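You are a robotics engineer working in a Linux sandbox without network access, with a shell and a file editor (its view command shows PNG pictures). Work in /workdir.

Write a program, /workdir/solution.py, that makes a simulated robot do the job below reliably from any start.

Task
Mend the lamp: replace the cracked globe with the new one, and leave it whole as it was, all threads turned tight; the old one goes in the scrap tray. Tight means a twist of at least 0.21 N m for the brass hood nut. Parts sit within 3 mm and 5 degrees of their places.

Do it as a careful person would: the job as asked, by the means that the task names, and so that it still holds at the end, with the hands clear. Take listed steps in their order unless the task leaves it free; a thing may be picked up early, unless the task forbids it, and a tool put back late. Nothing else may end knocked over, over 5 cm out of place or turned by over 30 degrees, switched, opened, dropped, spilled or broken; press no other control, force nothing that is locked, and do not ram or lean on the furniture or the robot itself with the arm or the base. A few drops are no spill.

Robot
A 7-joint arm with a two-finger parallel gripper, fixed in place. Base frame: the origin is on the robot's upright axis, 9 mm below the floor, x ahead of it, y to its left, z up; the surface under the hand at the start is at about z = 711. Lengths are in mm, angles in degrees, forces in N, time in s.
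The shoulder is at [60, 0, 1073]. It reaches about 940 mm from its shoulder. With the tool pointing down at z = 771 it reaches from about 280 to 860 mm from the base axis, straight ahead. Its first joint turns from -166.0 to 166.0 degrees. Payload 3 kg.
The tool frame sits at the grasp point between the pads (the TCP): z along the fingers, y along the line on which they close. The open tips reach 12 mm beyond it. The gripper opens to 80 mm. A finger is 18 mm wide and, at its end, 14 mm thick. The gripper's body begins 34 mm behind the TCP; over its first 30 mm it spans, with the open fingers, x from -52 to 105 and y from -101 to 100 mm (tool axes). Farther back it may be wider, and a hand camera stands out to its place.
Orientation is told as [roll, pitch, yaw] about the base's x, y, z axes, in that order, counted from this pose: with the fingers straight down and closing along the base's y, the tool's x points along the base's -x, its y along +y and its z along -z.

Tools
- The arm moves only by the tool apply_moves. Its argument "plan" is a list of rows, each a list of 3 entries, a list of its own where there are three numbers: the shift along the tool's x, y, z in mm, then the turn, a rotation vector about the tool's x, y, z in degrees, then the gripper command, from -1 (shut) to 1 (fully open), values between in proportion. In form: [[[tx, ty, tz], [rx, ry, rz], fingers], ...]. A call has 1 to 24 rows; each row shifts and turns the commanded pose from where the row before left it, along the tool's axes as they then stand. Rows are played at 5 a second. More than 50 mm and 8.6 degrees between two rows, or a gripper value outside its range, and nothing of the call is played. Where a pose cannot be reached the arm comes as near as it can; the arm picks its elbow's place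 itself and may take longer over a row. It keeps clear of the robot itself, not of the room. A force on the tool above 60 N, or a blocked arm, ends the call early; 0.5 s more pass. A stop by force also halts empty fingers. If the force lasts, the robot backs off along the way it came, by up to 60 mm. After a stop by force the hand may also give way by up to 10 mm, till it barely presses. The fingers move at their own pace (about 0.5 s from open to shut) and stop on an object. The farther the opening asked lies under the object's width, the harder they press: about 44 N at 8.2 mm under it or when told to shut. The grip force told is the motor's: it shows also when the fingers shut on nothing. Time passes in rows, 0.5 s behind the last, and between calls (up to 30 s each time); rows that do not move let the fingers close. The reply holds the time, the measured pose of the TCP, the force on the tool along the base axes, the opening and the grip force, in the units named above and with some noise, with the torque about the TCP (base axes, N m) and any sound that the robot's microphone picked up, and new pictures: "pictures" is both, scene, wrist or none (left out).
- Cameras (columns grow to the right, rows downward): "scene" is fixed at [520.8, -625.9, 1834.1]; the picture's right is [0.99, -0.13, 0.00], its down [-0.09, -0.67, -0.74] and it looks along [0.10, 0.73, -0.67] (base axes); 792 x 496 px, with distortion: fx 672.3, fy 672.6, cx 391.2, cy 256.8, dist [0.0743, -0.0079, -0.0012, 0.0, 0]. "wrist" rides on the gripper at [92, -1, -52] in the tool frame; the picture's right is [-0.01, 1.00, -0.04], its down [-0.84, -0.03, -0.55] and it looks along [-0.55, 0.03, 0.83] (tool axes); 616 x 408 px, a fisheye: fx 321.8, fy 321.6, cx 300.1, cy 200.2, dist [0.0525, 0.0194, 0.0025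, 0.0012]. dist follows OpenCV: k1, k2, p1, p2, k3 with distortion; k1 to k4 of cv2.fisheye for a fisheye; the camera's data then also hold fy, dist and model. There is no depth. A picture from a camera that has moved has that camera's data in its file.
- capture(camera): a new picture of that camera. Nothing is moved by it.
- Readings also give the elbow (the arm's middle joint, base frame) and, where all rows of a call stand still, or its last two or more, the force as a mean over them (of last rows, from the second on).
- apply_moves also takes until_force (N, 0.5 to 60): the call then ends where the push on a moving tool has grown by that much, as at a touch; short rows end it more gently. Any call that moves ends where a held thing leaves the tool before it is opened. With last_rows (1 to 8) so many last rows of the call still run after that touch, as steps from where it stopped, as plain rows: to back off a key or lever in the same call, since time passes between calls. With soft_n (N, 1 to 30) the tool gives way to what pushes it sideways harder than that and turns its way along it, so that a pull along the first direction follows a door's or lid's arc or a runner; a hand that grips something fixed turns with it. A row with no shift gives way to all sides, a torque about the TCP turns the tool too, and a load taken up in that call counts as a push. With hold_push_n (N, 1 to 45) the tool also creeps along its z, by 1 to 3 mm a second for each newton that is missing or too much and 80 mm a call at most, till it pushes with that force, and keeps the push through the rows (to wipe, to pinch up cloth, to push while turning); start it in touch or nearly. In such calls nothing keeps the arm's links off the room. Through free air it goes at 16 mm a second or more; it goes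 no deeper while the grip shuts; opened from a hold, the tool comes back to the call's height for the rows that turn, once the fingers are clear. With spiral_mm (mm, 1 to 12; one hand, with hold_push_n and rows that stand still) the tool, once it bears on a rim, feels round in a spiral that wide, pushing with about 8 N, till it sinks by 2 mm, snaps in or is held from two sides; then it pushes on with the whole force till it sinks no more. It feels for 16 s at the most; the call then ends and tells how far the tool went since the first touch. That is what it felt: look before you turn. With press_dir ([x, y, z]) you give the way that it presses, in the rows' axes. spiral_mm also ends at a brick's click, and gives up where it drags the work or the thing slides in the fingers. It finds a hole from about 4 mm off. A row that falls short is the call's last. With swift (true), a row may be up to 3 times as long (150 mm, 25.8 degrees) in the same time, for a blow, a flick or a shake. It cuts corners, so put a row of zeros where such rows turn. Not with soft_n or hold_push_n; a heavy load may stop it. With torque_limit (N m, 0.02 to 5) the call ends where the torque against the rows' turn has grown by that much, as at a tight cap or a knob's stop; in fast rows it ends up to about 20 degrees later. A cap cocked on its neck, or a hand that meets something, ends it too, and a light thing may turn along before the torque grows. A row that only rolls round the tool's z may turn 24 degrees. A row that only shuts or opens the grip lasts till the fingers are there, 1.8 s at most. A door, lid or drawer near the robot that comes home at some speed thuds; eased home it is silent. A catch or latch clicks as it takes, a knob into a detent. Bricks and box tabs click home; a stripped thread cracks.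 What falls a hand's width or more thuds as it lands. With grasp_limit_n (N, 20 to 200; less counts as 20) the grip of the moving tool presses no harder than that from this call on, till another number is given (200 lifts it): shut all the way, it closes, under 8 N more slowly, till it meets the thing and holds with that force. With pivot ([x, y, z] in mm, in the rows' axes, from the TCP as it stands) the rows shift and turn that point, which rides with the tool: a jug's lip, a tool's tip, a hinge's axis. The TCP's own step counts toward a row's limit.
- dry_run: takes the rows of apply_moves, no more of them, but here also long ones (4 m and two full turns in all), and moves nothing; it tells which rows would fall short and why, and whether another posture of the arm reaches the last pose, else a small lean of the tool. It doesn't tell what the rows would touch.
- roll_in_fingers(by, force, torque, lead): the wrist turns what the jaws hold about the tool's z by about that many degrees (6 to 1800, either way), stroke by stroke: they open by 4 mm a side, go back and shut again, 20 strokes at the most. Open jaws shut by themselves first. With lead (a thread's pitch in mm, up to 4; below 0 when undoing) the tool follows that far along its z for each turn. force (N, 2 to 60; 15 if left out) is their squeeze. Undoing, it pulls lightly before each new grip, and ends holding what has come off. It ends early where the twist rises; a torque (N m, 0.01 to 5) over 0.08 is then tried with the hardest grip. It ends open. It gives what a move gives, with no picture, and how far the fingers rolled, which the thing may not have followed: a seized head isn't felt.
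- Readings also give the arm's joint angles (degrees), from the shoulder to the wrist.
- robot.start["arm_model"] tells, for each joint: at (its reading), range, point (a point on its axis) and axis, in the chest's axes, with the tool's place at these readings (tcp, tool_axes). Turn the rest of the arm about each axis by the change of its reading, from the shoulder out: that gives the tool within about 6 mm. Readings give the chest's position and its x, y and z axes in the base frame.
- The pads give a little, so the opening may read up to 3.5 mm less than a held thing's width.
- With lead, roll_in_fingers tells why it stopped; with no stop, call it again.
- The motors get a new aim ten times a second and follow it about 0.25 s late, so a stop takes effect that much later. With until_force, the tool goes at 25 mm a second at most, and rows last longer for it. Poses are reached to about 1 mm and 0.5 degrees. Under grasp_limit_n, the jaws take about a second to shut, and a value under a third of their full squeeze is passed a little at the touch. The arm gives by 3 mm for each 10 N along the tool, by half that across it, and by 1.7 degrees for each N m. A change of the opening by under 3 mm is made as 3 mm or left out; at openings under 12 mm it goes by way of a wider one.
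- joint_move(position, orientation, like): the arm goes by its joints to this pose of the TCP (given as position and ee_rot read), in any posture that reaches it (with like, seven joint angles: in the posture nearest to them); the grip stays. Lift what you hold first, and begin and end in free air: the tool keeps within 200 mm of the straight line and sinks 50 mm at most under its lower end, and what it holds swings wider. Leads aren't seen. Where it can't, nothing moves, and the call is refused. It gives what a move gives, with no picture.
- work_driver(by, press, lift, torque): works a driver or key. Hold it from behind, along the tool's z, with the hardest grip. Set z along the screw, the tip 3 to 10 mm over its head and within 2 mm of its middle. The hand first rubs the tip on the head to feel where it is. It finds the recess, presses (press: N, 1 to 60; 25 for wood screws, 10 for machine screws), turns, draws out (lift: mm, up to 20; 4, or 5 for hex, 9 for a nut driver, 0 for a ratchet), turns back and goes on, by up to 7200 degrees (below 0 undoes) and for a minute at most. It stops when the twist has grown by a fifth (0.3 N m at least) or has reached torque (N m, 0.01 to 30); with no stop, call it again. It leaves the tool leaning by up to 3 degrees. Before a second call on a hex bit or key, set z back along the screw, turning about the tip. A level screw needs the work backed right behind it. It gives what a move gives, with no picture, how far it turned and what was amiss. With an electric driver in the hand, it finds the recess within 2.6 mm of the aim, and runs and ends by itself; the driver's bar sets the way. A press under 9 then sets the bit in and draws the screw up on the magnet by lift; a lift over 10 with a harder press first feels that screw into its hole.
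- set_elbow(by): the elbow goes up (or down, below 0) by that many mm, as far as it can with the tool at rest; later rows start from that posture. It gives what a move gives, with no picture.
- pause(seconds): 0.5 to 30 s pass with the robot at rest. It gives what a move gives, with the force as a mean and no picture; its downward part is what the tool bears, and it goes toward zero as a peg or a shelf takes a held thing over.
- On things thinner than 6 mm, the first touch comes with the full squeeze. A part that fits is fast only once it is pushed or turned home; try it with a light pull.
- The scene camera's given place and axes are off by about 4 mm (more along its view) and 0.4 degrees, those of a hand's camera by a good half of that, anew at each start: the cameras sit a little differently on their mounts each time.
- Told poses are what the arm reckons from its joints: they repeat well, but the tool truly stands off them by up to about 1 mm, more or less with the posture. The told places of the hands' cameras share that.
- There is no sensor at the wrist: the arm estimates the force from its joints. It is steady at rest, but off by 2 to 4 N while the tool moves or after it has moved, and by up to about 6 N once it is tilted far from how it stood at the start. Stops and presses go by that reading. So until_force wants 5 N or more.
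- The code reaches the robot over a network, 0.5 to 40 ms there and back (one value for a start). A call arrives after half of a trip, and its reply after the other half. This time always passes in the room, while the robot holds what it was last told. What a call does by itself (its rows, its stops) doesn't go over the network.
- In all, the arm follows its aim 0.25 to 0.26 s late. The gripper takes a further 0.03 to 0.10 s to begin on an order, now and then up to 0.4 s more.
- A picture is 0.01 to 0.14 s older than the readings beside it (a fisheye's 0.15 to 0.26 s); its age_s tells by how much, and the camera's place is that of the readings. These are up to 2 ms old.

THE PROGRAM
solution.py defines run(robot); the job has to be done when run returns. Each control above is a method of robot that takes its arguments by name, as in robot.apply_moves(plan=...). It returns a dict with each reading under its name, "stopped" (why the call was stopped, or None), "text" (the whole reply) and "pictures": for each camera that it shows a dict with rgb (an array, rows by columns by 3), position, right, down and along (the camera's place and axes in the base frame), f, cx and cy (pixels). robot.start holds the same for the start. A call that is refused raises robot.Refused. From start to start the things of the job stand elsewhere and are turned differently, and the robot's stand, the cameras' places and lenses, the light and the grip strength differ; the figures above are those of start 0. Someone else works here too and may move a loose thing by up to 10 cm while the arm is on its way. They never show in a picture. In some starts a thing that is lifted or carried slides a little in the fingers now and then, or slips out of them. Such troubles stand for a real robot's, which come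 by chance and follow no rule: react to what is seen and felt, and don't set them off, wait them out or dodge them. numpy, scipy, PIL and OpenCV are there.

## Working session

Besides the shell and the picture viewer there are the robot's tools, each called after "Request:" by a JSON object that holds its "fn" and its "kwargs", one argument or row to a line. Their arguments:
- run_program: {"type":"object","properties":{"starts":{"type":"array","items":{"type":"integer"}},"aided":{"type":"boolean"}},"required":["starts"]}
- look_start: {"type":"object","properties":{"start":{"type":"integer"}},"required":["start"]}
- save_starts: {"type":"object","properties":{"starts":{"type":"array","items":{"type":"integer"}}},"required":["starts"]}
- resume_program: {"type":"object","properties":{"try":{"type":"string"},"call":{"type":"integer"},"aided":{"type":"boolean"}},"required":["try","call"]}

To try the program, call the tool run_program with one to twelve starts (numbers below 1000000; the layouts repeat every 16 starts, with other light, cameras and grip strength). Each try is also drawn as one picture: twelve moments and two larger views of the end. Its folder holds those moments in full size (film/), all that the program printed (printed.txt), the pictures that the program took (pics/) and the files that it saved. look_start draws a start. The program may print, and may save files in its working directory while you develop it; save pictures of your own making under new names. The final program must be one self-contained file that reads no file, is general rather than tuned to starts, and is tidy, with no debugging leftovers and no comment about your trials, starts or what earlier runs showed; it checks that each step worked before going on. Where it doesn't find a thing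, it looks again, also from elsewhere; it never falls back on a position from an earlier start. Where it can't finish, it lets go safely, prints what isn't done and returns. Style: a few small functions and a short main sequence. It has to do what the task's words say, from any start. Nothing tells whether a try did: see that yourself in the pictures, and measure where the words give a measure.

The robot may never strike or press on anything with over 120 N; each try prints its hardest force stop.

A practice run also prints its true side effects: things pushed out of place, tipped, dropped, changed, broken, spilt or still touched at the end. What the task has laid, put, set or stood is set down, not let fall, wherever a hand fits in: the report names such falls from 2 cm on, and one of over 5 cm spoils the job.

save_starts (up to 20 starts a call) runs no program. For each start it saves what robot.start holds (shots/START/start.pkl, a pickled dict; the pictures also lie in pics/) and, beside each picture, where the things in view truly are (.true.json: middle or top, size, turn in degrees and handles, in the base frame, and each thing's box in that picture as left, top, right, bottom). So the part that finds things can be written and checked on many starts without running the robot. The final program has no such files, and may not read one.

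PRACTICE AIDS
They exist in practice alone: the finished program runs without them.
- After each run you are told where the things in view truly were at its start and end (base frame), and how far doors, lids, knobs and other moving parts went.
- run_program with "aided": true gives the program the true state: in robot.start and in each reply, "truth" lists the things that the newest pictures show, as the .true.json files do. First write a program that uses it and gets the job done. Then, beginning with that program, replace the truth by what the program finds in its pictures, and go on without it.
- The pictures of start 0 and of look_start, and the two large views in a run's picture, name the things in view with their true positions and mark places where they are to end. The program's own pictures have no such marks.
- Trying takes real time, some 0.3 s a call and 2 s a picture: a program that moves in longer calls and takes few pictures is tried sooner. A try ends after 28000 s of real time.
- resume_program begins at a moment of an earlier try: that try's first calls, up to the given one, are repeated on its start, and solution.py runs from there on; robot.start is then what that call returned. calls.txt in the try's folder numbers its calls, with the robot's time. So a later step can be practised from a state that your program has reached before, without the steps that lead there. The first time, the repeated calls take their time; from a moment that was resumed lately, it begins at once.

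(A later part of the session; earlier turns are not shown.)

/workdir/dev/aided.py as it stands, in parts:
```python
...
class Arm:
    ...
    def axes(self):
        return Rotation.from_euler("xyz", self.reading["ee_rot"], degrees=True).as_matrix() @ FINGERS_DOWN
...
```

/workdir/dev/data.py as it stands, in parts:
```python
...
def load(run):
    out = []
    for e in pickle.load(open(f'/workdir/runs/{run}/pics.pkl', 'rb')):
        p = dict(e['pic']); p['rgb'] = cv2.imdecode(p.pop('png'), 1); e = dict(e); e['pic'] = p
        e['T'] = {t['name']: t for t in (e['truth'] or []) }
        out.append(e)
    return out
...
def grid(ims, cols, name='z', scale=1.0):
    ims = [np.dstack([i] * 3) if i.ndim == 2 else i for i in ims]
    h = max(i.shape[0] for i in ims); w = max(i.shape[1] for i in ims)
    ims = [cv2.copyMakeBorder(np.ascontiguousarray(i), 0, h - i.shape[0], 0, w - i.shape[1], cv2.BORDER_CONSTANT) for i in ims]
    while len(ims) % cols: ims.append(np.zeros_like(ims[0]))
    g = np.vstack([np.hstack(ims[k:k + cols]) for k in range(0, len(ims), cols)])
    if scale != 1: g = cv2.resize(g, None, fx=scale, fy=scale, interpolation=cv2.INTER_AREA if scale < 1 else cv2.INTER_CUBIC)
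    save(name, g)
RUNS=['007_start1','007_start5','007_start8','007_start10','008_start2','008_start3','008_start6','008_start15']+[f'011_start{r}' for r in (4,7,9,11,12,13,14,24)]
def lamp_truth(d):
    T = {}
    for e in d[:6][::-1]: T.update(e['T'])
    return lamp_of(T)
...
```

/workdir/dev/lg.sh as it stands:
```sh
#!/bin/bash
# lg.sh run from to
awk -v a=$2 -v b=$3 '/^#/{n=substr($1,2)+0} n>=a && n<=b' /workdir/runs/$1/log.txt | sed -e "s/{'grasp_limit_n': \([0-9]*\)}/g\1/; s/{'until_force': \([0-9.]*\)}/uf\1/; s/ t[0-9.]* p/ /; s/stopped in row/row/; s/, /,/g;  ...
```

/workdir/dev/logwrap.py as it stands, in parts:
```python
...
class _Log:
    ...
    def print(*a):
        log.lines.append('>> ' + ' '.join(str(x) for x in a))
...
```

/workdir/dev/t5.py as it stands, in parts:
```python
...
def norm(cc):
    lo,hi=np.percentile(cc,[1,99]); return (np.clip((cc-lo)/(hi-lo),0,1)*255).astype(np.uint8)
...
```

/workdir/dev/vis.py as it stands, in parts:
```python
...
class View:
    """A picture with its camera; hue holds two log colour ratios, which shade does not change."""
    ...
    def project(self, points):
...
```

```bash
cd /workdir && grep -rho "the commanded[^\"']*" runs/00[2-6]*/printed.txt runs/*/calls.txt | sort | uniq -c | head; ls runs/013_start8; head -c 600 runs/013_start8/calls.txt; echo; dev/lg.sh 013_start8 58 92 200; dev/lg.sh 007_start10 64 67 300
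```

```text
      1 the commanded pose is now the measured one
      1 the commanded pose is now the measured one [
     16 the commanded pose now lies on the row
calls.txt
film
film.png
log.txt
pics
pics.pkl
printed.txt
solution.py
1 2.1 s apply_moves
2 3.6 s apply_moves
3 3.6 s capture
4 4.9 s apply_moves
5 6.4 s apply_moves
6 7.6 s apply_moves
7 8.9 s apply_moves
8 11.6 s apply_moves
9 12.7 s apply_moves
10 13.4 s apply_moves
11 15.2 s apply_moves
12 17.9 s apply_moves
13 19.2 s apply_moves
14 21.9 s apply_moves
15 23.1 s apply_moves
16 23.8 s apply_moves
17 25.7 s apply_moves
18 28.4 s apply_moves
19 29.8 s apply_moves
20 32.5 s apply_moves
21 33.6 s apply_moves
22 34.3 s apply_moves
23 36.3 s apply_moves
24 39.0 s apply_moves
25 40.3 s apply_moves
26 43.0 s apply_moves
27 44.1 s apply_moves
28 44.9 s apply_moves
29 4
#58 move  [381.7,375.8,883.2] [0.1,-0.1,-170.5] F[-6.4,-3.0,2.8] Tz-0.07 w24.2/32.7  q[22,10,26,138,-8,32,-133]
#59 grip g200 [381.7,375.8,883.2] [0.1,-0.1,-170.3] F[0.0,-0.6,0.9] Tz-0.08 w40.2/0.0  q[22,10,26,138,-8,32,-134]
#60 roll_to>roll  [384.1,376.4,882.7] [-0.1,-0.2,-11.0] F[-1.0,0.7,-0.3] Tz0.04 w40.2/0.1  q[43,9,6,138,-2,32,62]
#61 grip g200 [384.1,375.6,882.8] [-0.2,-0.2,-11.0] F[-1.1,-2.0,0.5] Tz0.0 w23.5/33.0  q[43,9,6,138,-2,32,62]
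#62 roll  [381.7,375.8,882.9] [0.2,-0.2,-170.2] F[-6.3,-2.3,2.7] Tz-0.05 w23.5/32.8  q[21,10,27,138,-9,32,-133] |nut ([384,376,876],161,0)
#63 move  [382.3,375.9,885.7] [0.2,-0.3,-170.3] F[-5.3,-0.5,-1.0] Tz-0.16 w23.5/32.9  q[21,10,27,138,-8,33,-134] |nut ([384,376,879],161,1)
#64 move  [384.5,376.2,889.2] [0.1,-0.1,-170.6] F[-0.4,0.1,-0.9] Tz-0.2 w23.5/33.1  q[21,10,27,137,-8,33,-134] |nut ([387,376,882],161,0)
#65 move  [384.2,376.0,914.0] [0.1,0.0,-170.7] F[1.6,0.2,-0.9] Tz-0.17 w23.5/33.1  q[20,6,28,137,-5,37,-136] |nut ([386,376,907],160,0)
#66 roll_to>roll  [383.8,376.5,913.3] [0.0,0.0,49.6] F[-1.1,-0.7,-0.1] Tz0.05 w23.5/33.4  q[29,6,19,137,-3,36,2] |nut ([384,375,906],21,1)
#67 look:off pic3
>> strokes 10
#68 roll_to>roll  [384.7,376.3,913.6] [0.2,-0.2,-171.5] F[-0.2,0.2,-0.8] Tz-0.07 w23.5/33.0  q[19,6,29,137,-5,37,-135] |nut ([387,376,907],160,1)
#69 move  [383.0,377.0,898.2] [0.2,-0.1,-170.8] F[-0.7,0.7,0.7] Tz0.01 w23.5/32.5  q[19,8,29,137,-7,34,-134] |nut ([385,377,891],160,0)
#70 move uf7 [383.1,377.6,888.6] [0.2,-0.1,-170.8] F[-2.0,0.6,2.2] Tz-0.05 w23.5/33.2 ['row 10: touch'] q[20,10,28,137,-9,33,-133] |nut ([385,378,882],160,1)
#71 look:on pic4
#72 move  [382.0,375.7,882.2] [0.2,-0.1,-170.8] F[-7.1,0.6,8.8] Tz0.05 w23.5/32.8  q[20,11,28,138,-9,32,-132] |nut ([384,376,876],162,0)
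#73 roll_to>roll  [382.0,375.7,882.2] [0.2,-0.1,-170.8] F[-6.9,0.7,8.9] Tz0.06 w23.5/33.1  q[20,11,28,138,-9,32,-132]
#74 grip g20 [382.0,375.7,882.2] [0.2,-0.1,-170.8] F[-7.2,0.6,8.9] Tz0.05 w23.8/20.1  q[20,11,28,138,-9,32,-132]
#75 roll {'torque_limit': 0.4} [383.4,375.6,881.6] [0.1,-0.2,-10.7] F[-4.9,0.5,4.5] Tz-0.02 w23.8/20.6  q[41,9,7,138,-2,31,61] |nut ([384,376,875],-38,0)
#76 move  [383.4,375.6,881.6] [0.0,-0.1,-10.7] F[-1.8,3.8,-6.7] Tz-0.03 w23.8/20.1  q[41,9,7,138,-2,31,61]
#77 move  [383.4,375.6,881.6] [0.1,-0.1,-10.8] F[-4.2,1.2,1.9] Tz-0.04 w23.8/20.0  q[41,9,7,138,-2,31,61]
#78 grip g200 [384.2,375.7,881.7] [0.1,-0.1,-10.8] F[-1.6,0.9,1.0] Tz-0.07 w39.8/0.0  q[41,9,7,138,-2,31,61]
#79 roll_to>roll  [383.9,375.6,881.4] [0.1,0.1,-170.3] F[-0.8,1.0,0.6] Tz-0.01 w39.8/0.2  q[20,11,28,138,-10,32,-133]
#80 grip g20 [384.1,376.1,881.5] [0.1,0.2,-170.8] F[0.6,2.8,0.3] Tz-0.05 w24.5/19.3  q[20,11,27,138,-10,32,-132]
#81 roll {'torque_limit': 0.4} [381.5,376.3,880.8] [-0.2,0.0,-11.0] F[-8.8,1.2,0.9] Tz-0.02 w24.5/19.4  q[41,9,7,138,-2,32,62] |nut ([384,376,875],122,0)
#82 move  [381.5,376.3,880.9] [-0.3,0.0,-10.9] F[-7.1,3.2,-6.2] Tz0.0 w24.5/19.1  q[41,9,7,138,-2,32,62]
#83 move  [381.5,376.3,880.9] [-0.3,0.0,-10.9] F[-8.5,1.4,0.9] Tz0.0 w24.5/19.0  q[41,9,7,138,-2,32,62]
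#84 grip g200 [381.5,376.3,880.9] [-0.3,0.0,-11.1] F[-1.0,0.4,0.6] Tz-0.03 w39.5/0.1  q[41,9,7,138,-2,32,62] |nut ([384,376,875],121,0)
#85 roll_to>roll  [384.2,375.5,880.8] [0.2,0.2,-170.6] F[-0.7,0.0,0.7] Tz-0.01 w39.5/0.1  q[16,11,31,138,-11,32,-131]
#86 grip g20 [384.1,376.0,881.1] [0.1,0.2,-170.6] F[0.5,2.4,0.5] Tz-0.05 w23.5/17.7  q[16,11,31,138,-11,32,-131]
#87 roll {'torque_limit': 0.4} [381.3,376.1,880.6] [-0.1,0.1,-11.2] F[-7.5,2.1,-0.4] Tz0.05 w23.5/17.8  q[39,9,9,138,-3,31,62] |nut ([384,376,874],-79,0)
#88 move  [381.3,376.2,880.6] [-0.1,0.1,-11.1] F[-8.2,0.8,0.0] Tz0.06 w23.5/18.1  q[39,9,9,138,-3,32,62]
#89 grip g200 [381.2,376.2,880.6] [0.0,0.1,-11.4] F[0.3,0.4,-0.2] Tz0.06 w39.5/0.1  q[39,9,9,138,-3,31,63] |nut ([384,376,874],-80,0)
#90 roll_to>roll  [383.8,375.2,880.6] [0.1,-0.1,-170.5] F[-0.9,1.1,1.7] Tz-0.13 w39.5/0.1  q[13,12,34,138,-12,32,-131]
#91 grip g20 [383.8,376.1,881.1] [0.0,0.0,-170.9] F[-3.3,4.6,0.2] Tz-0.09 w24.5/19.8  q[13,12,34,138,-12,32,-130]
#92 roll {'torque_limit': 0.4} [381.7,376.1,880.3] [-0.1,0.2,-10.5] F[-8.9,2.0,1.1] Tz-0.05 w24.5/19.6  q[37,10,11,138,-3,32,62] |nut ([384,376,874],80,0)
#64 look:held old pic22
#65 move  [538.7,634.4,964.1] [0.2,-8.2,53.2] F[0.0,-1.7,-0.3] Tz0.12 w27.5/0.1 ['heard: thud','row 16: the held thing left the tool'] |cracked globe ([538,635,823],47,0)
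#66 look:held old pic23 |cracked globe ([539,635,823],48,0)
#67 move  [319.3,723.2,964.4] [-0.1,-8.2,70.5] F[0.4,-0.5,2.0] Tz0.0 w0.0/31.3  |cracked globe ([538,634,823],48,0)
```

```bash
cd /workdir && grep -rh "the commanded" runs/00[2-6]*/printed.txt | grep -o "stopped in row.\{0,260\}" | sed 's/row [0-9]*/row N/' | cut -c1-250 | sort | uniq -c | head -8; dev/lg.sh 013_start8 120 140 170; grep -h "reach" runs/007_start10/log.txt runs/008_start*/log.txt | cut -c1-330 | head -8
```

```text
      1 stopped in row N: it sank and bears again, or is held from two sides; the commanded pose is now the measured one ['mean force: [-2.23, -1.94, 5.14]', 'the tool went since the first touch: [-1.0, -1.2, 0.0]', 'stopped in row 3: it sank and bears again
      1 stopped in row N: the force on the tool changed by as much as was asked; the commanded pose now lies on the row's line, as far along as the tool got ["stopped in row 11: the force on the tool changed by as much as was asked; the commanded pose now li
      4 stopped in row N: the force on the tool changed by as much as was asked; the commanded pose now lies on the row's line, as far along as the tool got ["stopped in row 12: the force on the tool changed by as much as was asked; the commanded pose now li
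      1 stopped in row N: the force on the tool changed by as much as was asked; the commanded pose now lies on the row's line, as far along as the tool got ["stopped in row 21: the force on the tool changed by as much as was asked; the commanded pose now li
      2 stopped in row N: the force on the tool changed by as much as was asked; the commanded pose now lies on the row's line, as far along as the tool got ["stopped in row 8: the force on the tool changed by as much as was asked; the commanded pose now lie
#120 roll_to>roll  [384.3,375.4,877.0] [0.1,-0.2,-170.7] F[-1.1,0.8,0.0] Tz-0.1 w40.5/0.0  q[7,13,40,137,-16,32,-128]
#121 grip g20 [384.0,376.2,877.0] [0.0,-0.1,-170.6] F[-2.5,4.0,-0.5] Tz-0.07 w23.8/17.9  q[7,13,40,137,-16,32,-128]
#122 roll {'torque_limit': 0.4} [383.7,375.7,876.6] [0.0,0.1,-10.7] F[-3.0,0.4,0.9] Tz0.07 w23.8/18.0  q[34,10,14,138,-5,31,63] |nut ([384,376,871],96,0)
#123 move  [383.8,375.7,876.6] [0.0,0.1,-10.9] F[-2.9,0.4,1.1] Tz0.06 w23.8/18.1  q[34,10,14,138,-5,31,63]
#124 grip g200 [384.5,375.5,876.5] [0.0,0.1,-10.9] F[-0.4,-0.3,1.6] Tz-0.03 w39.8/0.1  q[34,10,14,138,-5,31,63]
#125 roll_to>roll  [384.2,375.6,876.0] [0.1,-0.2,-170.6] F[-0.9,0.4,0.9] Tz0.03 w39.8/0.1  q[6,14,41,137,-17,32,-128]
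#126 grip g20 [384.4,376.2,876.4] [0.1,-0.1,-170.6] F[0.2,2.7,0.7] Tz0.01 w24.5/19.5  q[6,14,40,137,-17,32,-127]
#127 roll {'torque_limit': 0.4} [384.7,375.4,876.4] [0.0,-0.1,-10.7] F[-1.8,0.8,0.8] Tz0.01 w23.8/19.7  q[34,10,14,138,-5,31,63]
#128 move  [384.7,375.4,876.4] [0.0,-0.1,-10.7] F[-1.8,0.5,0.8] Tz-0.03 w23.8/19.3  q[34,10,14,138,-5,31,63]
#129 grip g200 [384.7,375.4,876.4] [0.0,-0.1,-10.7] F[-1.6,0.4,0.8] Tz-0.04 w39.8/0.1  q[34,10,14,138,-5,31,63]
#130 roll_to>roll  [383.9,375.3,876.8] [0.2,0.0,-170.4] F[0.3,-0.3,-1.1] Tz-0.07 w39.8/0.1  q[6,14,41,137,-17,32,-127]
#131 grip g20 [383.7,376.3,876.6] [0.2,0.1,-170.6] F[-0.8,3.9,-0.3] Tz-0.05 w24.5/20.0  q[6,14,41,137,-17,32,-127]
#132 roll {'torque_limit': 0.4} [384.3,375.6,876.1] [0.0,-0.2,-10.5] F[-0.7,1.5,1.2] Tz0.06 w23.8/17.0  q[34,10,14,138,-5,31,63]
#133 move  [384.3,375.6,876.1] [0.0,-0.2,-10.5] F[-0.5,0.8,1.5] Tz0.06 w23.8/19.9  q[34,10,14,138,-5,31,63]
#134 grip g200 [384.3,375.6,876.1] [0.0,-0.2,-10.5] F[-0.1,0.9,1.2] Tz0.04 w39.8/0.0  q[34,10,14,138,-5,31,63]
#135 roll_to>roll  [384.7,375.7,876.6] [0.2,0.0,-170.4] F[-1.1,0.7,1.1] Tz0.01 w39.8/0.1  q[6,14,41,137,-17,32,-127]
#136 grip g20 [384.4,376.3,876.8] [0.1,0.0,-170.7] F[-0.1,4.9,0.8] Tz0.0 w24.5/19.7  q[6,14,41,137,-17,32,-127]
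#137 roll {'torque_limit': 0.4} [384.1,375.7,876.1] [0.0,0.0,-10.7] F[-0.4,0.9,1.7] Tz0.06 w23.8/17.2  q[33,10,14,138,-5,31,63]
#138 move  [384.1,375.7,876.1] [0.0,0.0,-10.7] F[-0.2,1.1,1.3] Tz-0.09 w23.8/19.8  q[33,10,14,138,-5,31,63]
#139 grip g200 [384.1,375.7,876.1] [0.0,0.0,-10.7] F[-0.1,0.5,1.3] Tz-0.06 w39.8/0.0  q[33,10,14,138,-5,31,63]
#140 roll_to>roll  [383.9,375.7,876.5] [0.2,0.2,-170.4] F[-1.0,1.4,1.5] Tz0.05 w39.8/0.1  q[6,14,41,137,-17,32,-127]
#75 move  t296.1 p[413.2, 465.0, 933.3] [-0.1, 49.6, -127.1] F[0.7, -1.3, 0.3] Tz-0.04 w48.2/25.4 ['out of reach, approached as far as the arm can: row 2 (row 2: joint 6 at its end (1 is at the shoulder); short by 6.0 mm and 0.0 degrees)'] |cracked globe ([413, 465, 913], -25, 1)
#77 move  t296.8 p[414.0, 465.9, 928.1] [-0.1, 49.1, -127.1] F[0.3, -0.4, -0.2] Tz-0.08 w48.2/24.9 ['out of reach, approached as far as the arm can: row 1 (row 1: joint 6 at its end (1 is at the shoulder); short by 26.0 mm and 0.0 degrees)'] |cracked globe ([413, 466, 908], -25, 1)
#78 move {'until_force': 7} t299.1 p[415.2, 467.0, 909.3] [0.1, 47.5, -126.9] F[0.4, -0.2, 0.6] Tz-0.16 w48.2/25.2 ['out of reach, approached as far as the arm can: row 9 (row 9: joint 6 at its end (1 is at the shoulder); short by 3.0 mm and 0.0 degrees)'] |cracked globe ([414, 466, 889], -25, 3)
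#79 move {'until_force': 7} t300.2 p[415.1, 467.1, 904.0] [0.1, 47.0, -126.9] F[-0.6, -1.5, 0.2] Tz-0.15 w48.2/25.3 ['out of reach, approached as far as the arm can: row 3 (row 3: joint 6 at its end (1 is at the shoulder); short by 4.0 mm and 0.0 degrees)'] |cracked globe ([414, 466, 884], -25, 3)
#80 move {'until_force': 7} t301.3 p[415.4, 467.4, 899.3] [0.1, 47.0, -126.9] F[0.8, -0.8, 0.1] Tz-0.04 w48.2/25.0 ['out of reach, approached as far as the arm can: row 3 (row 3: joint 6 at its end (1 is at the shoulder); short by 4.0 mm and 0.0 degrees)'] |cracked globe ([415, 467, 879], -25, 3)
#81 move {'until_force': 7} t302.5 p[415.6, 467.6, 893.5] [0.2, 46.5, -126.9] F[-0.1, -1.0, -0.5] Tz-0.07 w48.2/25.3 ['out of reach, approached as far as the arm can: row 3 (row 3: joint 6 at its end (1 is at the shoulder); short by 4.0 mm and 0.0 degrees)'] |cracked globe ([415, 467, 873], -25, 4)
#82 move {'until_force': 7} t303.6 p[416.2, 468.4, 889.1] [0.3, 46.0, -126.8] F[-0.3, -0.6, -1.0] Tz-0.05 w48.2/25.2 ['out of reach, approached as far as the arm can: row 3 (row 3: joint 6 at its end (1 is at the shoulder); short by 4.0 mm and 0.0 degrees)'] |cracked globe ([415, 467, 869], -25, 4)
#83 move {'until_force': 7} t304.7 p[416.7, 468.8, 883.2] [0.3, 45.6, -126.8] F[0.1, -0.5, -0.1] Tz0.0 w48.2/25.2 ['out of reach, approached as far as the arm can: row 3 (row 3: joint 6 at its end (1 is at the shoulder); short by 4.0 mm and 0.0 degrees)'] |cracked globe ([416, 468, 863], -25, 5)
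```

```bash
cd /workdir && cat > dev/t8.py <<'EOF'
import sys; sys.path.insert(0,'dev')
import data; from data import load,RUNS; from vis import *
def crop(img,px,R,S=240):
    z=S/2/R; M=np.array([[z,0,z*(R-px[0])],[0,z,z*(R-px[1])]],float)
    return cv2.warpAffine(img,M,(S,S),flags=cv2.INTER_CUBIC)
ims=[]
for r,n in [(4,0),(7,0),(9,0),(11,0),(12,0),(13,0),(14,0),(24,0),(9,1),(24,1),(14,1)]:
    d=load(f'011_start{r}'); n=['brass hood nut','lamp hood'][n]
    es=[e for e in d if e['where'].endswith('fallen '+n) and e['cam']=='wrist' and n in e['T']]
    for e in es[-3:] if es[-1]['T'][n]['tilt'] else es[-1:]:
        v=View(e['pic']); t=e['T'][n]; c=np.array(t['centre']); px=v.project(c); R=(25 if 'nut' in n else 70)*300/np.linalg.norm(c-v.eye)
        ims+=[crop(e['pic']['rgb'],px,R)]; print(r,n,t['tilt'],round(np.linalg.norm(c-v.eye)))
data.grid(ims,6)
EOF
python dev/t8.py | tr '\n' ';'
```

```text
4 brass hood nut 180 442;4 brass hood nut 180 201;4 brass hood nut 180 201;7 brass hood nut 86 518;7 brass hood nut 86 198;7 brass hood nut 86 198;9 brass hood nut 180 451;9 brass hood nut 180 338;9 brass hood nut 180 338;11 brass hood nut 0 308;12 brass hood nut 0 351;13 brass hood nut 0 353;14 brass hood nut 86 528;14 brass hood nut 86 338;14 brass hood nut 86 337;24 brass hood nut 0 478;9 lamp hood 10 440;9 lamp hood 10 326;9 lamp hood 10 327;24 lamp hood 180 428;24 lamp hood 180 446;Traceback (most recent call last):
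  File "/workdir/dev/t8.py", line 10, in <module>
    for e in es[-3:] if es[-1]['T'][n]['tilt'] else es[-1:]:
                        ~~^^^^
IndexError: list index out of range
```

View /workdir/pics/z.png

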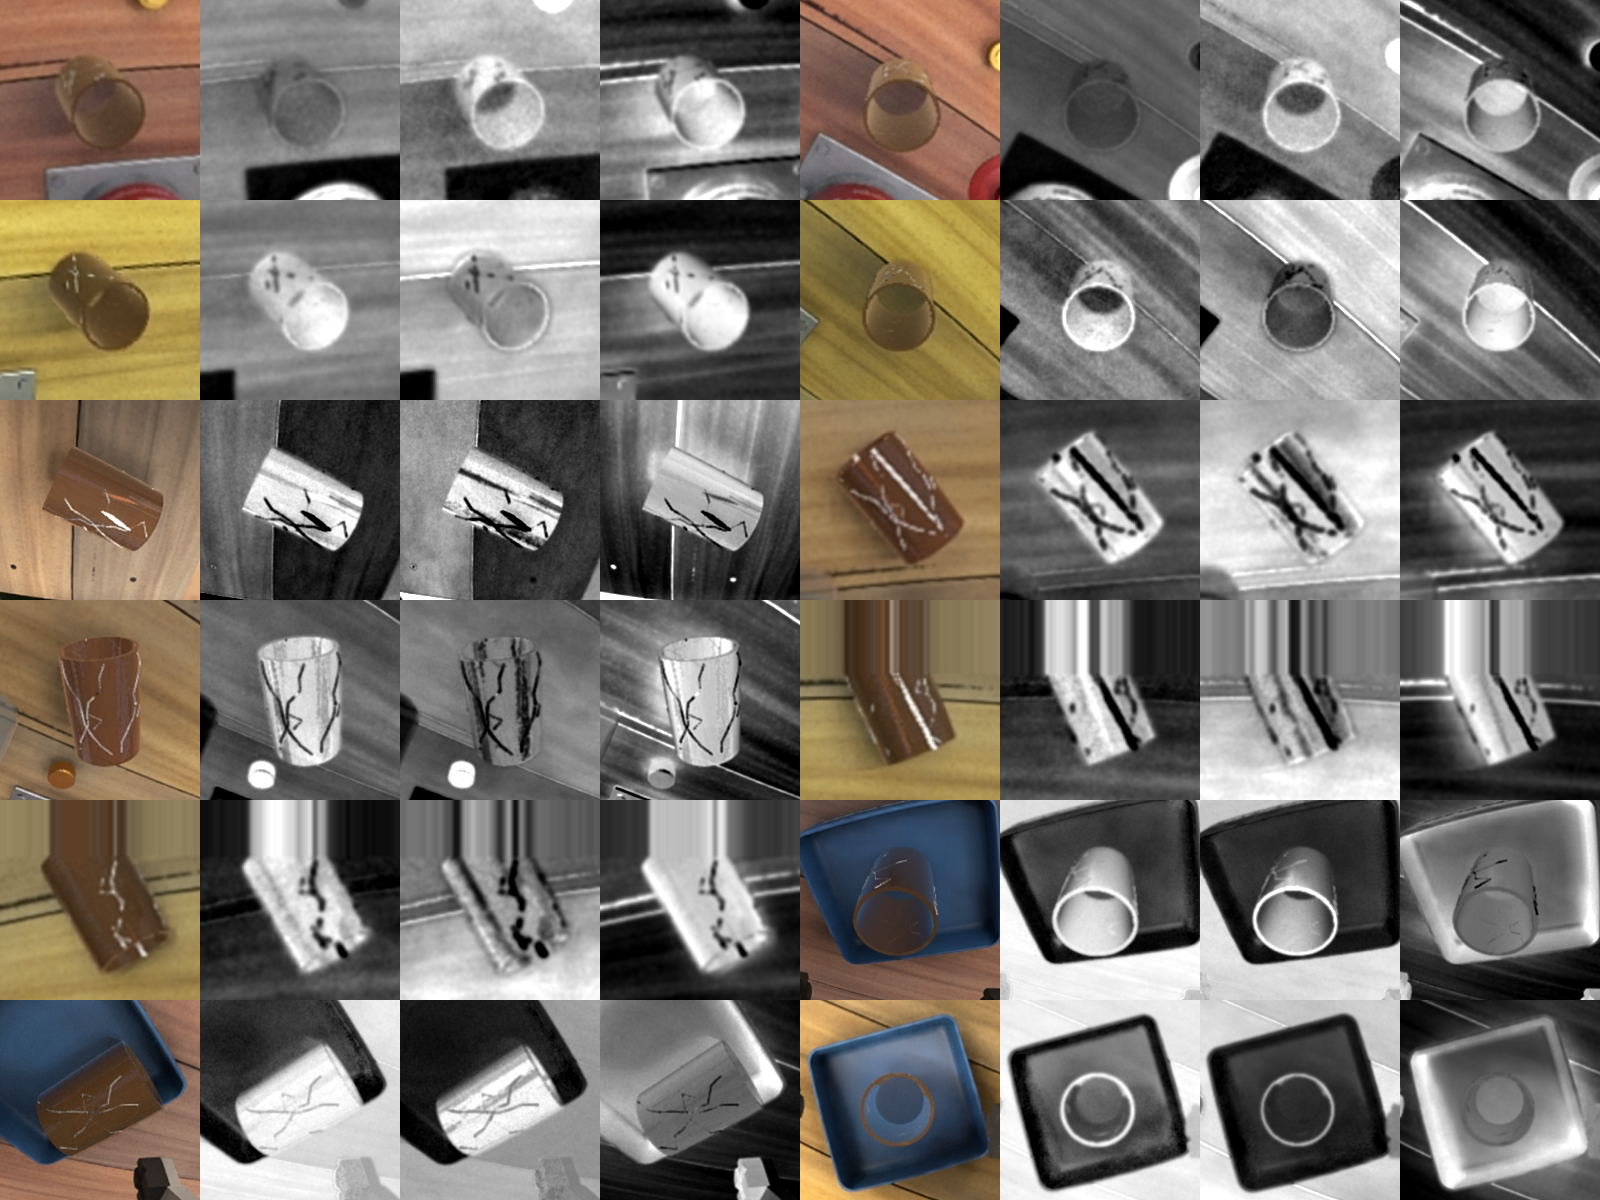

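```bash
cd /workdir && sed -i 's/,(14,1)\]/]/; s/es\[-3:\] if/es[-2:] if/; s/(11,0),(12,0),(13,0),/(11,0),/; s/(24,0),//' dev/t8.py && sed -i 's/grid(ims,6)/grid(ims,7)/; s/S=240/S=200/' dev/t8.py && python dev/t8.py | tr '\n' ';'
```

```text
4 brass hood nut 180 201;4 brass hood nut 180 201;7 brass hood nut 86 198;7 brass hood nut 86 198;9 brass hood nut 180 338;9 brass hood nut 180 338;11 brass hood nut 0 308;14 brass hood nut 86 338;14 brass hood nut 86 337;9 lamp hood 10 326;9 lamp hood 10 327;24 lamp hood 180 428;24 lamp hood 180 446;
```

View /workdir/pics/z.png

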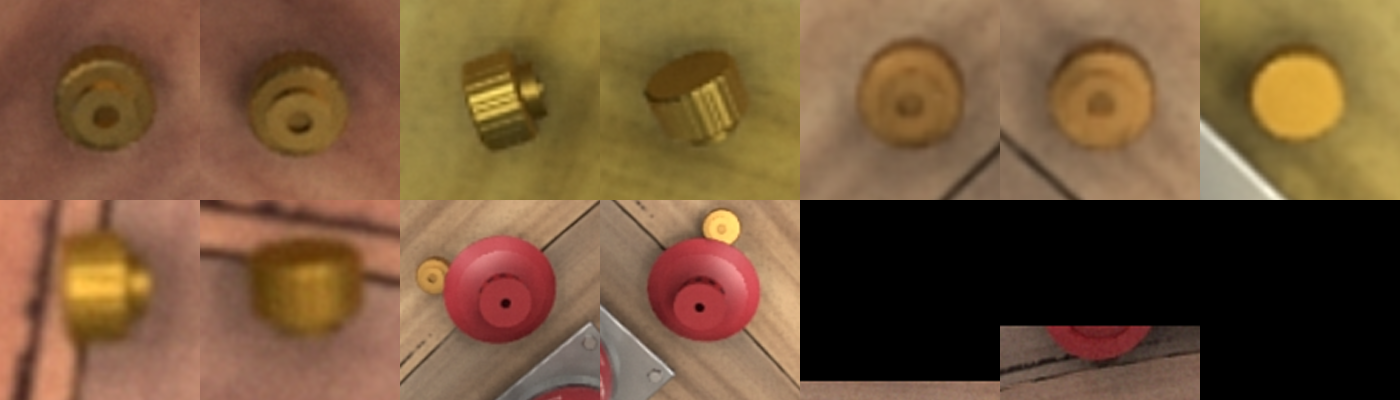

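```bash
cd /workdir && cat > dev/p1.py <<'EOF'
"""Mend the camping lamp: swap its cracked globe for the new one and scrap the old one.

Units are mm, degrees, N and N m. The lamp's parts are round, so each is found by matching the outlines
of a few cylinders against the pictures. Heights are checked by touch.
"""
from dataclasses import dataclass

import cv2
import numpy as np
from scipy.spatial.transform import Rotation

UP = np.array([0.0, 0.0, 1.0])

# Hues as View.hue gives them.
RED, BRASS, BLUE, GLASS = (2.6, 0.1), (0.8, 1.2), (-1.0, -0.5), (-0.5, -0.1)

# The lamp's proportions as cylinders (radius, foot, top) above the table; its width and height are measured.
TANK = [(53.4, 18.5, 62.3)]
GLOBE = [(26, 123, 196), (26, 196, 196)]
HOOD = [(39.7, 190, 192), (17, 204, 216.3)]
NUT = [(12.6, 220.7, 233)]


class Mishap(Exception):
    """A step did not work out."""


# ---------------------------------------------------------------- geometry

def unit(vector):
    return vector / (np.linalg.norm(vector, axis=-1, keepdims=True) + 1e-9)


def grid(*ranges):
    return np.stack(np.meshgrid(*ranges, indexing="ij"), -1).reshape(-1, len(ranges)).astype(float)


def at(point, z):
    return np.array([point[0], point[1], z])


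def apart(a, b):
    """Horizontal distance."""
    return np.hypot(a[..., 0] - b[..., 0], a[..., 1] - b[..., 1])


def direction(heading, tilt=90.0):
    """The unit vector that is tilted from upright toward a heading."""
    heading, tilt = np.radians(np.broadcast_arrays(heading, tilt))
    return np.stack([np.cos(heading) * np.sin(tilt), np.sin(heading) * np.sin(tilt), np.cos(tilt)], -1)


def angle(a, b):
    return np.degrees(np.arccos(np.clip(a @ b, -1, 1)))


# ---------------------------------------------------------------- seeing

class View:
    """A picture and its camera. hue holds two log colour ratios, which shade leaves alone."""

    def __init__(self, picture, shift=(0, 0, 0)):
        self.lens = picture
        self.axes = np.array([picture["right"], picture["down"], picture["along"]], float).T
        self.eye = picture["position"] + self.axes @ shift
        self.light = np.log(cv2.GaussianBlur(np.float32(picture["rgb"]), (0, 0), 0.7) + 10)
        self.hue = self.light @ np.float32([[2, 0], [-2, 1], [0, -1]])

    def project(self, points):
        lens = self.lens
        x, y, z = np.moveaxis(np.float32((points - self.eye) @ self.axes), -1, 0)
        side = np.sqrt(x * x + y * y) + 1e-6
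        ray, terms = np.minimum(np.arctan2(side, z), 1.4), lens["dist"][:4]
        if lens["model"] != "fisheye":
            ray, terms = np.tan(np.minimum(ray, 0.9)), terms[:2]
        gain = ray * np.polyval(np.float32([*terms[::-1], 1]), ray * ray) / side
        return np.float32(np.stack([lens["cx"] + lens["f"] * gain * x, lens["cy"] + lens["fy"] * gain * y], -1))

    def read(self, image, points):
        """The image's values where a table of points appears; NaN outside the picture."""
        return cv2.remap(image, self.project(points), None, cv2.INTER_LINEAR, borderValue=(np.nan,) * 3)

    def unlike(self, hue, points):
        return np.linalg.norm(self.read(self.hue, points) - np.float32(hue), axis=-1)

    def match(self, hue, shape, centre, axis, blur, samples=10):
        """For each pose, how clearly the hue begins at the shape's outline: from -1 to 1."""
        centre, axis, scores = np.reshape(centre, (-1, 1, 3)), np.reshape(axis, (-1, 1, 3)), []
        for radius, foot, top in shape:
            middle = centre + axis * (foot + top) / 2
            points, outward = outline(self.eye, middle, axis, radius, (top - foot) / 2, samples)
            band = blur + 1.3 * np.linalg.norm(middle - self.eye, axis=-1, keepdims=True) / self.lens["f"]
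            step = self.unlike(hue, points + band * outward) - self.unlike(hue, points - band * outward)
            scores.append(np.nan_to_num(step / (abs(step) + K)).mean(1))
        return np.mean(scores, 0)
K = 0.1

def outline(eye, centre, axis, radius, half, samples):
    """Points on a cylinder's outline as seen from the eye, and the way out of it at each."""
    along = np.sum((eye - centre) * axis, -1, keepdims=True)
    across = eye - centre - along * axis
    graze = np.arccos(np.minimum(1, radius / np.linalg.norm(across, axis=-1, keepdims=True)))
    arc, side = (np.linspace(-1, 1, 2 * n + 1)[1::2, None] for n in (samples, samples // 2))
    ends = [np.where(end * along > half, np.pi + arc * (np.pi - graze), arc * graze) for end in (-1, 1)]
    turn = np.concatenate(ends + [graze + 0 * side, -graze + 0 * side], 1, dtype=np.float32)
    level = np.concatenate([0 * arc - 1, 0 * arc + 1, side, side])
    radial = np.cos(turn) * unit(across) + np.sin(turn) * np.cross(axis, unit(across))
    return centre + radius * radial + level * half * axis, unit(radial + np.trunc(level) * axis)


def refine(score, guess, spread, blur, rounds=14):
    """Cross-entropy search for the values with the best score; the blur shrinks as it closes in."""
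    random, values, cover = np.random.default_rng(0), np.array(guess, float), np.diag(np.square(spread))
    for fade in np.linspace(1, 0, rounds) ** 2:
        trials = random.multivariate_normal(values, cover, 32 * len(values))
        best = trials[np.argsort(-score(trials, blur * fade))[:4 * len(values)]]
        cover = 0.3 * cover + 0.7 * (best - values).T @ (best - values) / len(best)
        values = best.mean(0)
    return values, score(values[None], 0)[0]


def scaled(shape, wide, tall, origin=0.0):
    return [(radius * wide, (foot - origin) * tall, (top - origin) * tall) for radius, foot, top in shape]


def fit_lamp(views, guess, spread, blur):
    """Fit the lamp's foot (3 values), its width and height factors, and the camera's shift on its mount (3)."""
    def score(trials, blur):
        wide, tall = trials.T[3:5, :, None, None]
        return np.mean([view.match(hue, scaled(shape[:1], wide, tall), trials[:, :3] - trials[:, 5:] @ view.axes.T,
                                   UP, blur)
                        for view in views for hue, shape in ((RED, TANK), (RED, HOOD), (BRASS, NUT))], 0)
    return refine(score, guess, spread, blur, rounds=24)


@dataclass
class Part:
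    name: str
    hue: tuple
    shape: list
    radius: float
    height: float
    seat: np.ndarray

    def depth(self, axis):
        """How far the part reaches below its centre."""
        return abs(axis[..., 2]) * self.height / 2 + np.hypot(axis[..., 0], axis[..., 1]) * self.radius

    def match(self, views, centre, axis, blur, samples=10):
        """The mean over the best views, as others may have the part hidden."""
        return np.sort([view.match(self.hue, self.shape, centre, axis, blur, samples) for view in views], 0)[-2:].mean(0)


def fit_resting(views, part, place, spread):
    """Fit a part that stands or lies near a place on a level surface: score, centre and axis."""
    def pose(trials):
        axis = direction(trials[..., 2], trials[..., 3])
        return np.stack([trials[..., 0], trials[..., 1], place[2] + part.depth(axis)], -1), axis
    fits = [refine(lambda trials, blur: part.match(views, *pose(trials), blur), [*place[:2], heading, tilt],
                   [spread, spread, 30, 0], spread)
            for heading, tilt in ((0, 0), (0, 90), (90, 90), (180, 90), (270, 90))]
    values, score = max(fits, key=lambda fit: fit[1])
    return score, *pose(values)


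def scan_table(views, part, places):
    """The likeliest poses of a part among many places, best first."""
    score, fits = part.match(views, places + UP * part.height / 2, UP, 0.35 * part.radius, samples=4), []
    for _ in range(6):
        place = places[score.argmax()]
        score[apart(places, place) < 3 * part.radius] = -1
        fits.append(fit_resting(views, part, place, 0.35 * part.radius))
    return sorted(fits, key=lambda fit: -fit[0])
EOF
cat > dev/t9.py <<'EOF'
import sys,time,pickle; sys.path.insert(0,'dev')
import data; from data import load,RUNS,lamp_truth; import p1; from p1 import *
np.set_printoptions(precision=2,suppress=True,linewidth=200)
def setup(r):
    d=load(r); base,sxy,sz=lamp_truth(d)
    p,q=fit_lamp([View(e['pic']) for e in d[7:11]],[*base,sxy,sz,0,0,0],[3,3,0,.02,0,2,2,2],4)
    for e in d: e['v']=View(e['pic'],p[5:] if e['cam']=='wrist' else (0,0,0))
    def part(name,hue,shape,foot,top,probe):
        mid=(foot+top)/2
        if hue is None:
            vals=[]
            for e in d[7:11]+d[2:3]:
                v=e['v']; h=np.degrees(np.arctan2(*(v.eye-p[:3])[1::-1]))
                vals.append(v.read(v.hue,(p[:3]+direction(h+np.linspace(-50,50,21))*probe[0]*p[3]+UP*probe[1]*p[4])[None])[0])
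            hue=np.nanmedian(np.concatenate(vals),0)
        return Part(name,hue,scaled(shape,p[3],p[4],mid),shape[0][0]*p[3],(top-foot)*p[4],p[:3]+UP*mid*p[4])
    P=[part('new globe',GLASS,GLOBE,123,196,0),part('cracked globe',None,GLOBE,123,196,(26,145)),part('lamp hood',RED,HOOD,190,216.3,(30,196)),part('brass hood nut',None,NUT,216.3,233.5,(12.6,226))]
    return d,p,{x.name:x for x in P},base
if __name__=='__main__':
  for r in RUNS:
    d,p,P,base=setup(r); t=time.time(); part=P['new globe']
    places=p[:3]+grid(np.arange(-500,500,7),np.arange(-500,500,7),[0]); places=places[(apart(places,p)>75)&(apart(places,np.array([60,0]))<950)]
    f=scan_table([e['v'] for e in d[2:6]],part,places); T=[e['T']['new globe'] for e in d[:6] if 'new globe' in e['T']][-1]
    print(r,f[0][1]-T['centre'],f[0][2][2].round(),np.array([x[0] for x in f[:4]]),round(time.time()-t,1),P['cracked globe'].hue,P['brass hood nut'].hue,np.median(d[2]['v'].hue[50:200,100:500],(0,1)))
EOF
python dev/t9.py
```

```text
007_start1 [-0.31  0.19  0.12] 1.0 [0.54 0.47 0.47 0.45] 2.5 [0.63 0.2 ] [1.27 0.98] [0.54 0.14]
007_start5 [2.11 1.57 0.01] 1.0 [0.52 0.49 0.46 0.38] 2.4 [0.49 0.21] [1.16 0.87] [0.58 0.18]
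007_start8 [-15.41 -25.64 -10.93] 0.0 [0.46 0.43 0.43 0.42] 2.5 [0.45 0.21] [1.15 0.89] [0.38 0.28]
007_start10 [ 0.59 -2.51 -0.05] 1.0 [0.55 0.52 0.5  0.46] 2.4 [0.35 0.3 ] [0.79 0.97] [0.32 0.48]
008_start2 [-0.57 -4.76  0.17] 1.0 [0.53 0.51 0.49 0.46] 2.5 [0.63 0.35] [1.14 1.03] [0.47 0.45]
008_start3 [-0.13  0.78  0.94] 1.0 [0.55 0.5  0.39 0.34] 2.5 [0.64 0.32] [1.14 1.31] [0.35 0.57]
008_start6 [-125.01   94.42   -7.6 ] 0.0 [0.51 0.49 0.47 0.44] 2.5 [0.61 0.19] [1.19 0.66] [0.39 0.46]
008_start15 [ 0.84 -3.05  0.33] 1.0 [0.51 0.45 0.44 0.43] 2.5 [0.37 0.29] [0.87 1.01] [0.27 0.26]
011_start4 [-0.69  0.09  0.27] 1.0 [0.62 0.57 0.5  0.43] 2.6 [0.44 0.1 ] [1.   0.74] [0.68 0.15]
011_start7 [ 0.25 -3.08  0.72] 1.0 [0.52 0.42 0.41 0.39] 2.6 [0.42 0.39] [0.79 1.03] [0.25 0.61]
011_start9 [-1.84  1.92  0.27] 1.0 [0.49 0.44 0.42 0.41] 2.5 [0.54 0.16] [1.02 0.64] [0.39 0.23]
011_start11 [ 0.51  0.41 -0.06] 1.0 [0.53 0.47 0.43 0.4 ] 2.4 [0.46 0.38] [0.97 1.12] [0.26 0.56]
011_start12 [ 345.89 -285.74  -11.65] 0.0 [0.5  0.5  0.42 0.36] 2.4 [0.63 0.21] [1.18 0.73] [0.4  0.31]
011_start13 [-0.38  1.43  0.38] 1.0 [0.52 0.48 0.42 0.4 ] 2.5 [0.41 0.13] [0.94 0.79] [0.27 0.43]
011_start14 [-3.13  2.14  0.22] 1.0 [0.57 0.46 0.45 0.4 ] 2.5 [0.58 0.33] [1.13 1.38] [0.76 0.19]
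011_start24 [2.25 1.05 0.52] 1.0 [0.5  0.46 0.44 0.44] 2.5 [0.59 0.24] [1.16 0.82] [0.5  0.15]
```

```bash
cd /workdir && cat > dev/t10.py <<'EOF'
from t9 import *
ims=[]
for r in ['007_start8','008_start6','011_start12','007_start10']:
    d,p,P,base=setup(r); part=P['new globe']
    places=p[:3]+grid(np.arange(-500,500,7),np.arange(-500,500,7),[0]); places=places[(apart(places,p)>75)&(apart(places,np.array([60,0]))<950)]
    V=[e['v'] for e in d[2:6]]; f=scan_table(V,part,places)
    for s,c,a in f[:4]: print(r,c-p[:3],np.array([part.match([v],c,a,0)[0] for v in V]))
    for v in V:
        im=v.lens['rgb'].copy()
        for k,(s,c,a) in enumerate(f):
            o=v.project(outline(v.eye,c[None,None],a[None,None],part.radius,part.height/2,10)[0])[0]
            for q in o: cv2.circle(im,tuple(np.round(q).astype(int)),1,[(0,255,0),(255,0,255),(0,255,255),(0,0,255),(0,0,255),(0,0,255)][k],-1)
        ims.append(cv2.resize(im,(616,408)))
data.grid(ims,4,scale=.72)
EOF
cd dev && python t10.py
```

```text
007_start8 [ 78.58 126.64  24.81] [-0.11  0.39  0.53  0.16]
007_start8 [ 25.9  -65.74  24.81] [0.39 0.48 0.27 0.22]
007_start8 [ 449.91 -274.59   24.81] [0.46 0.39 0.3  0.31]
007_start8 [-36.53 -48.3   24.81] [0.31 0.47 0.19 0.38]
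008_start6 [-32.62  -7.66  25.24] [ 0.48  0.22  0.53 -0.24]
008_start6 [ 341.53 -195.22   25.24] [0.47 0.5  0.37 0.12]
008_start6 [  91.99 -101.77   32.78] [0.48 0.47 0.26 0.12]
008_start6 [-142.39  253.21   25.24] [0.42 0.24 0.45 0.08]
011_start12 [ 213.47 -424.79   27.17] [0.46 0.5  0.34 0.5 ]
011_start12 [-132.49 -139.52   39.89] [0.49 0.51 0.42 0.21]
011_start12 [-10.45 309.62  27.17] [0.33 0.37 0.42 0.42]
011_start12 [-60.99   9.79  27.17] [0.29 0.2  0.43 0.18]
007_start10 [  39.69 -123.23   32.68] [0.54 0.56 0.49 0.06]
007_start10 [-37.42 -35.67  22.43] [0.25 0.17 0.53 0.5 ]
007_start10 [ 385.62 -189.55   22.43] [0.48 0.53 0.36 0.39]
007_start10 [-244.82   58.31   22.43] [0.41 0.39 0.5  0.24]
```

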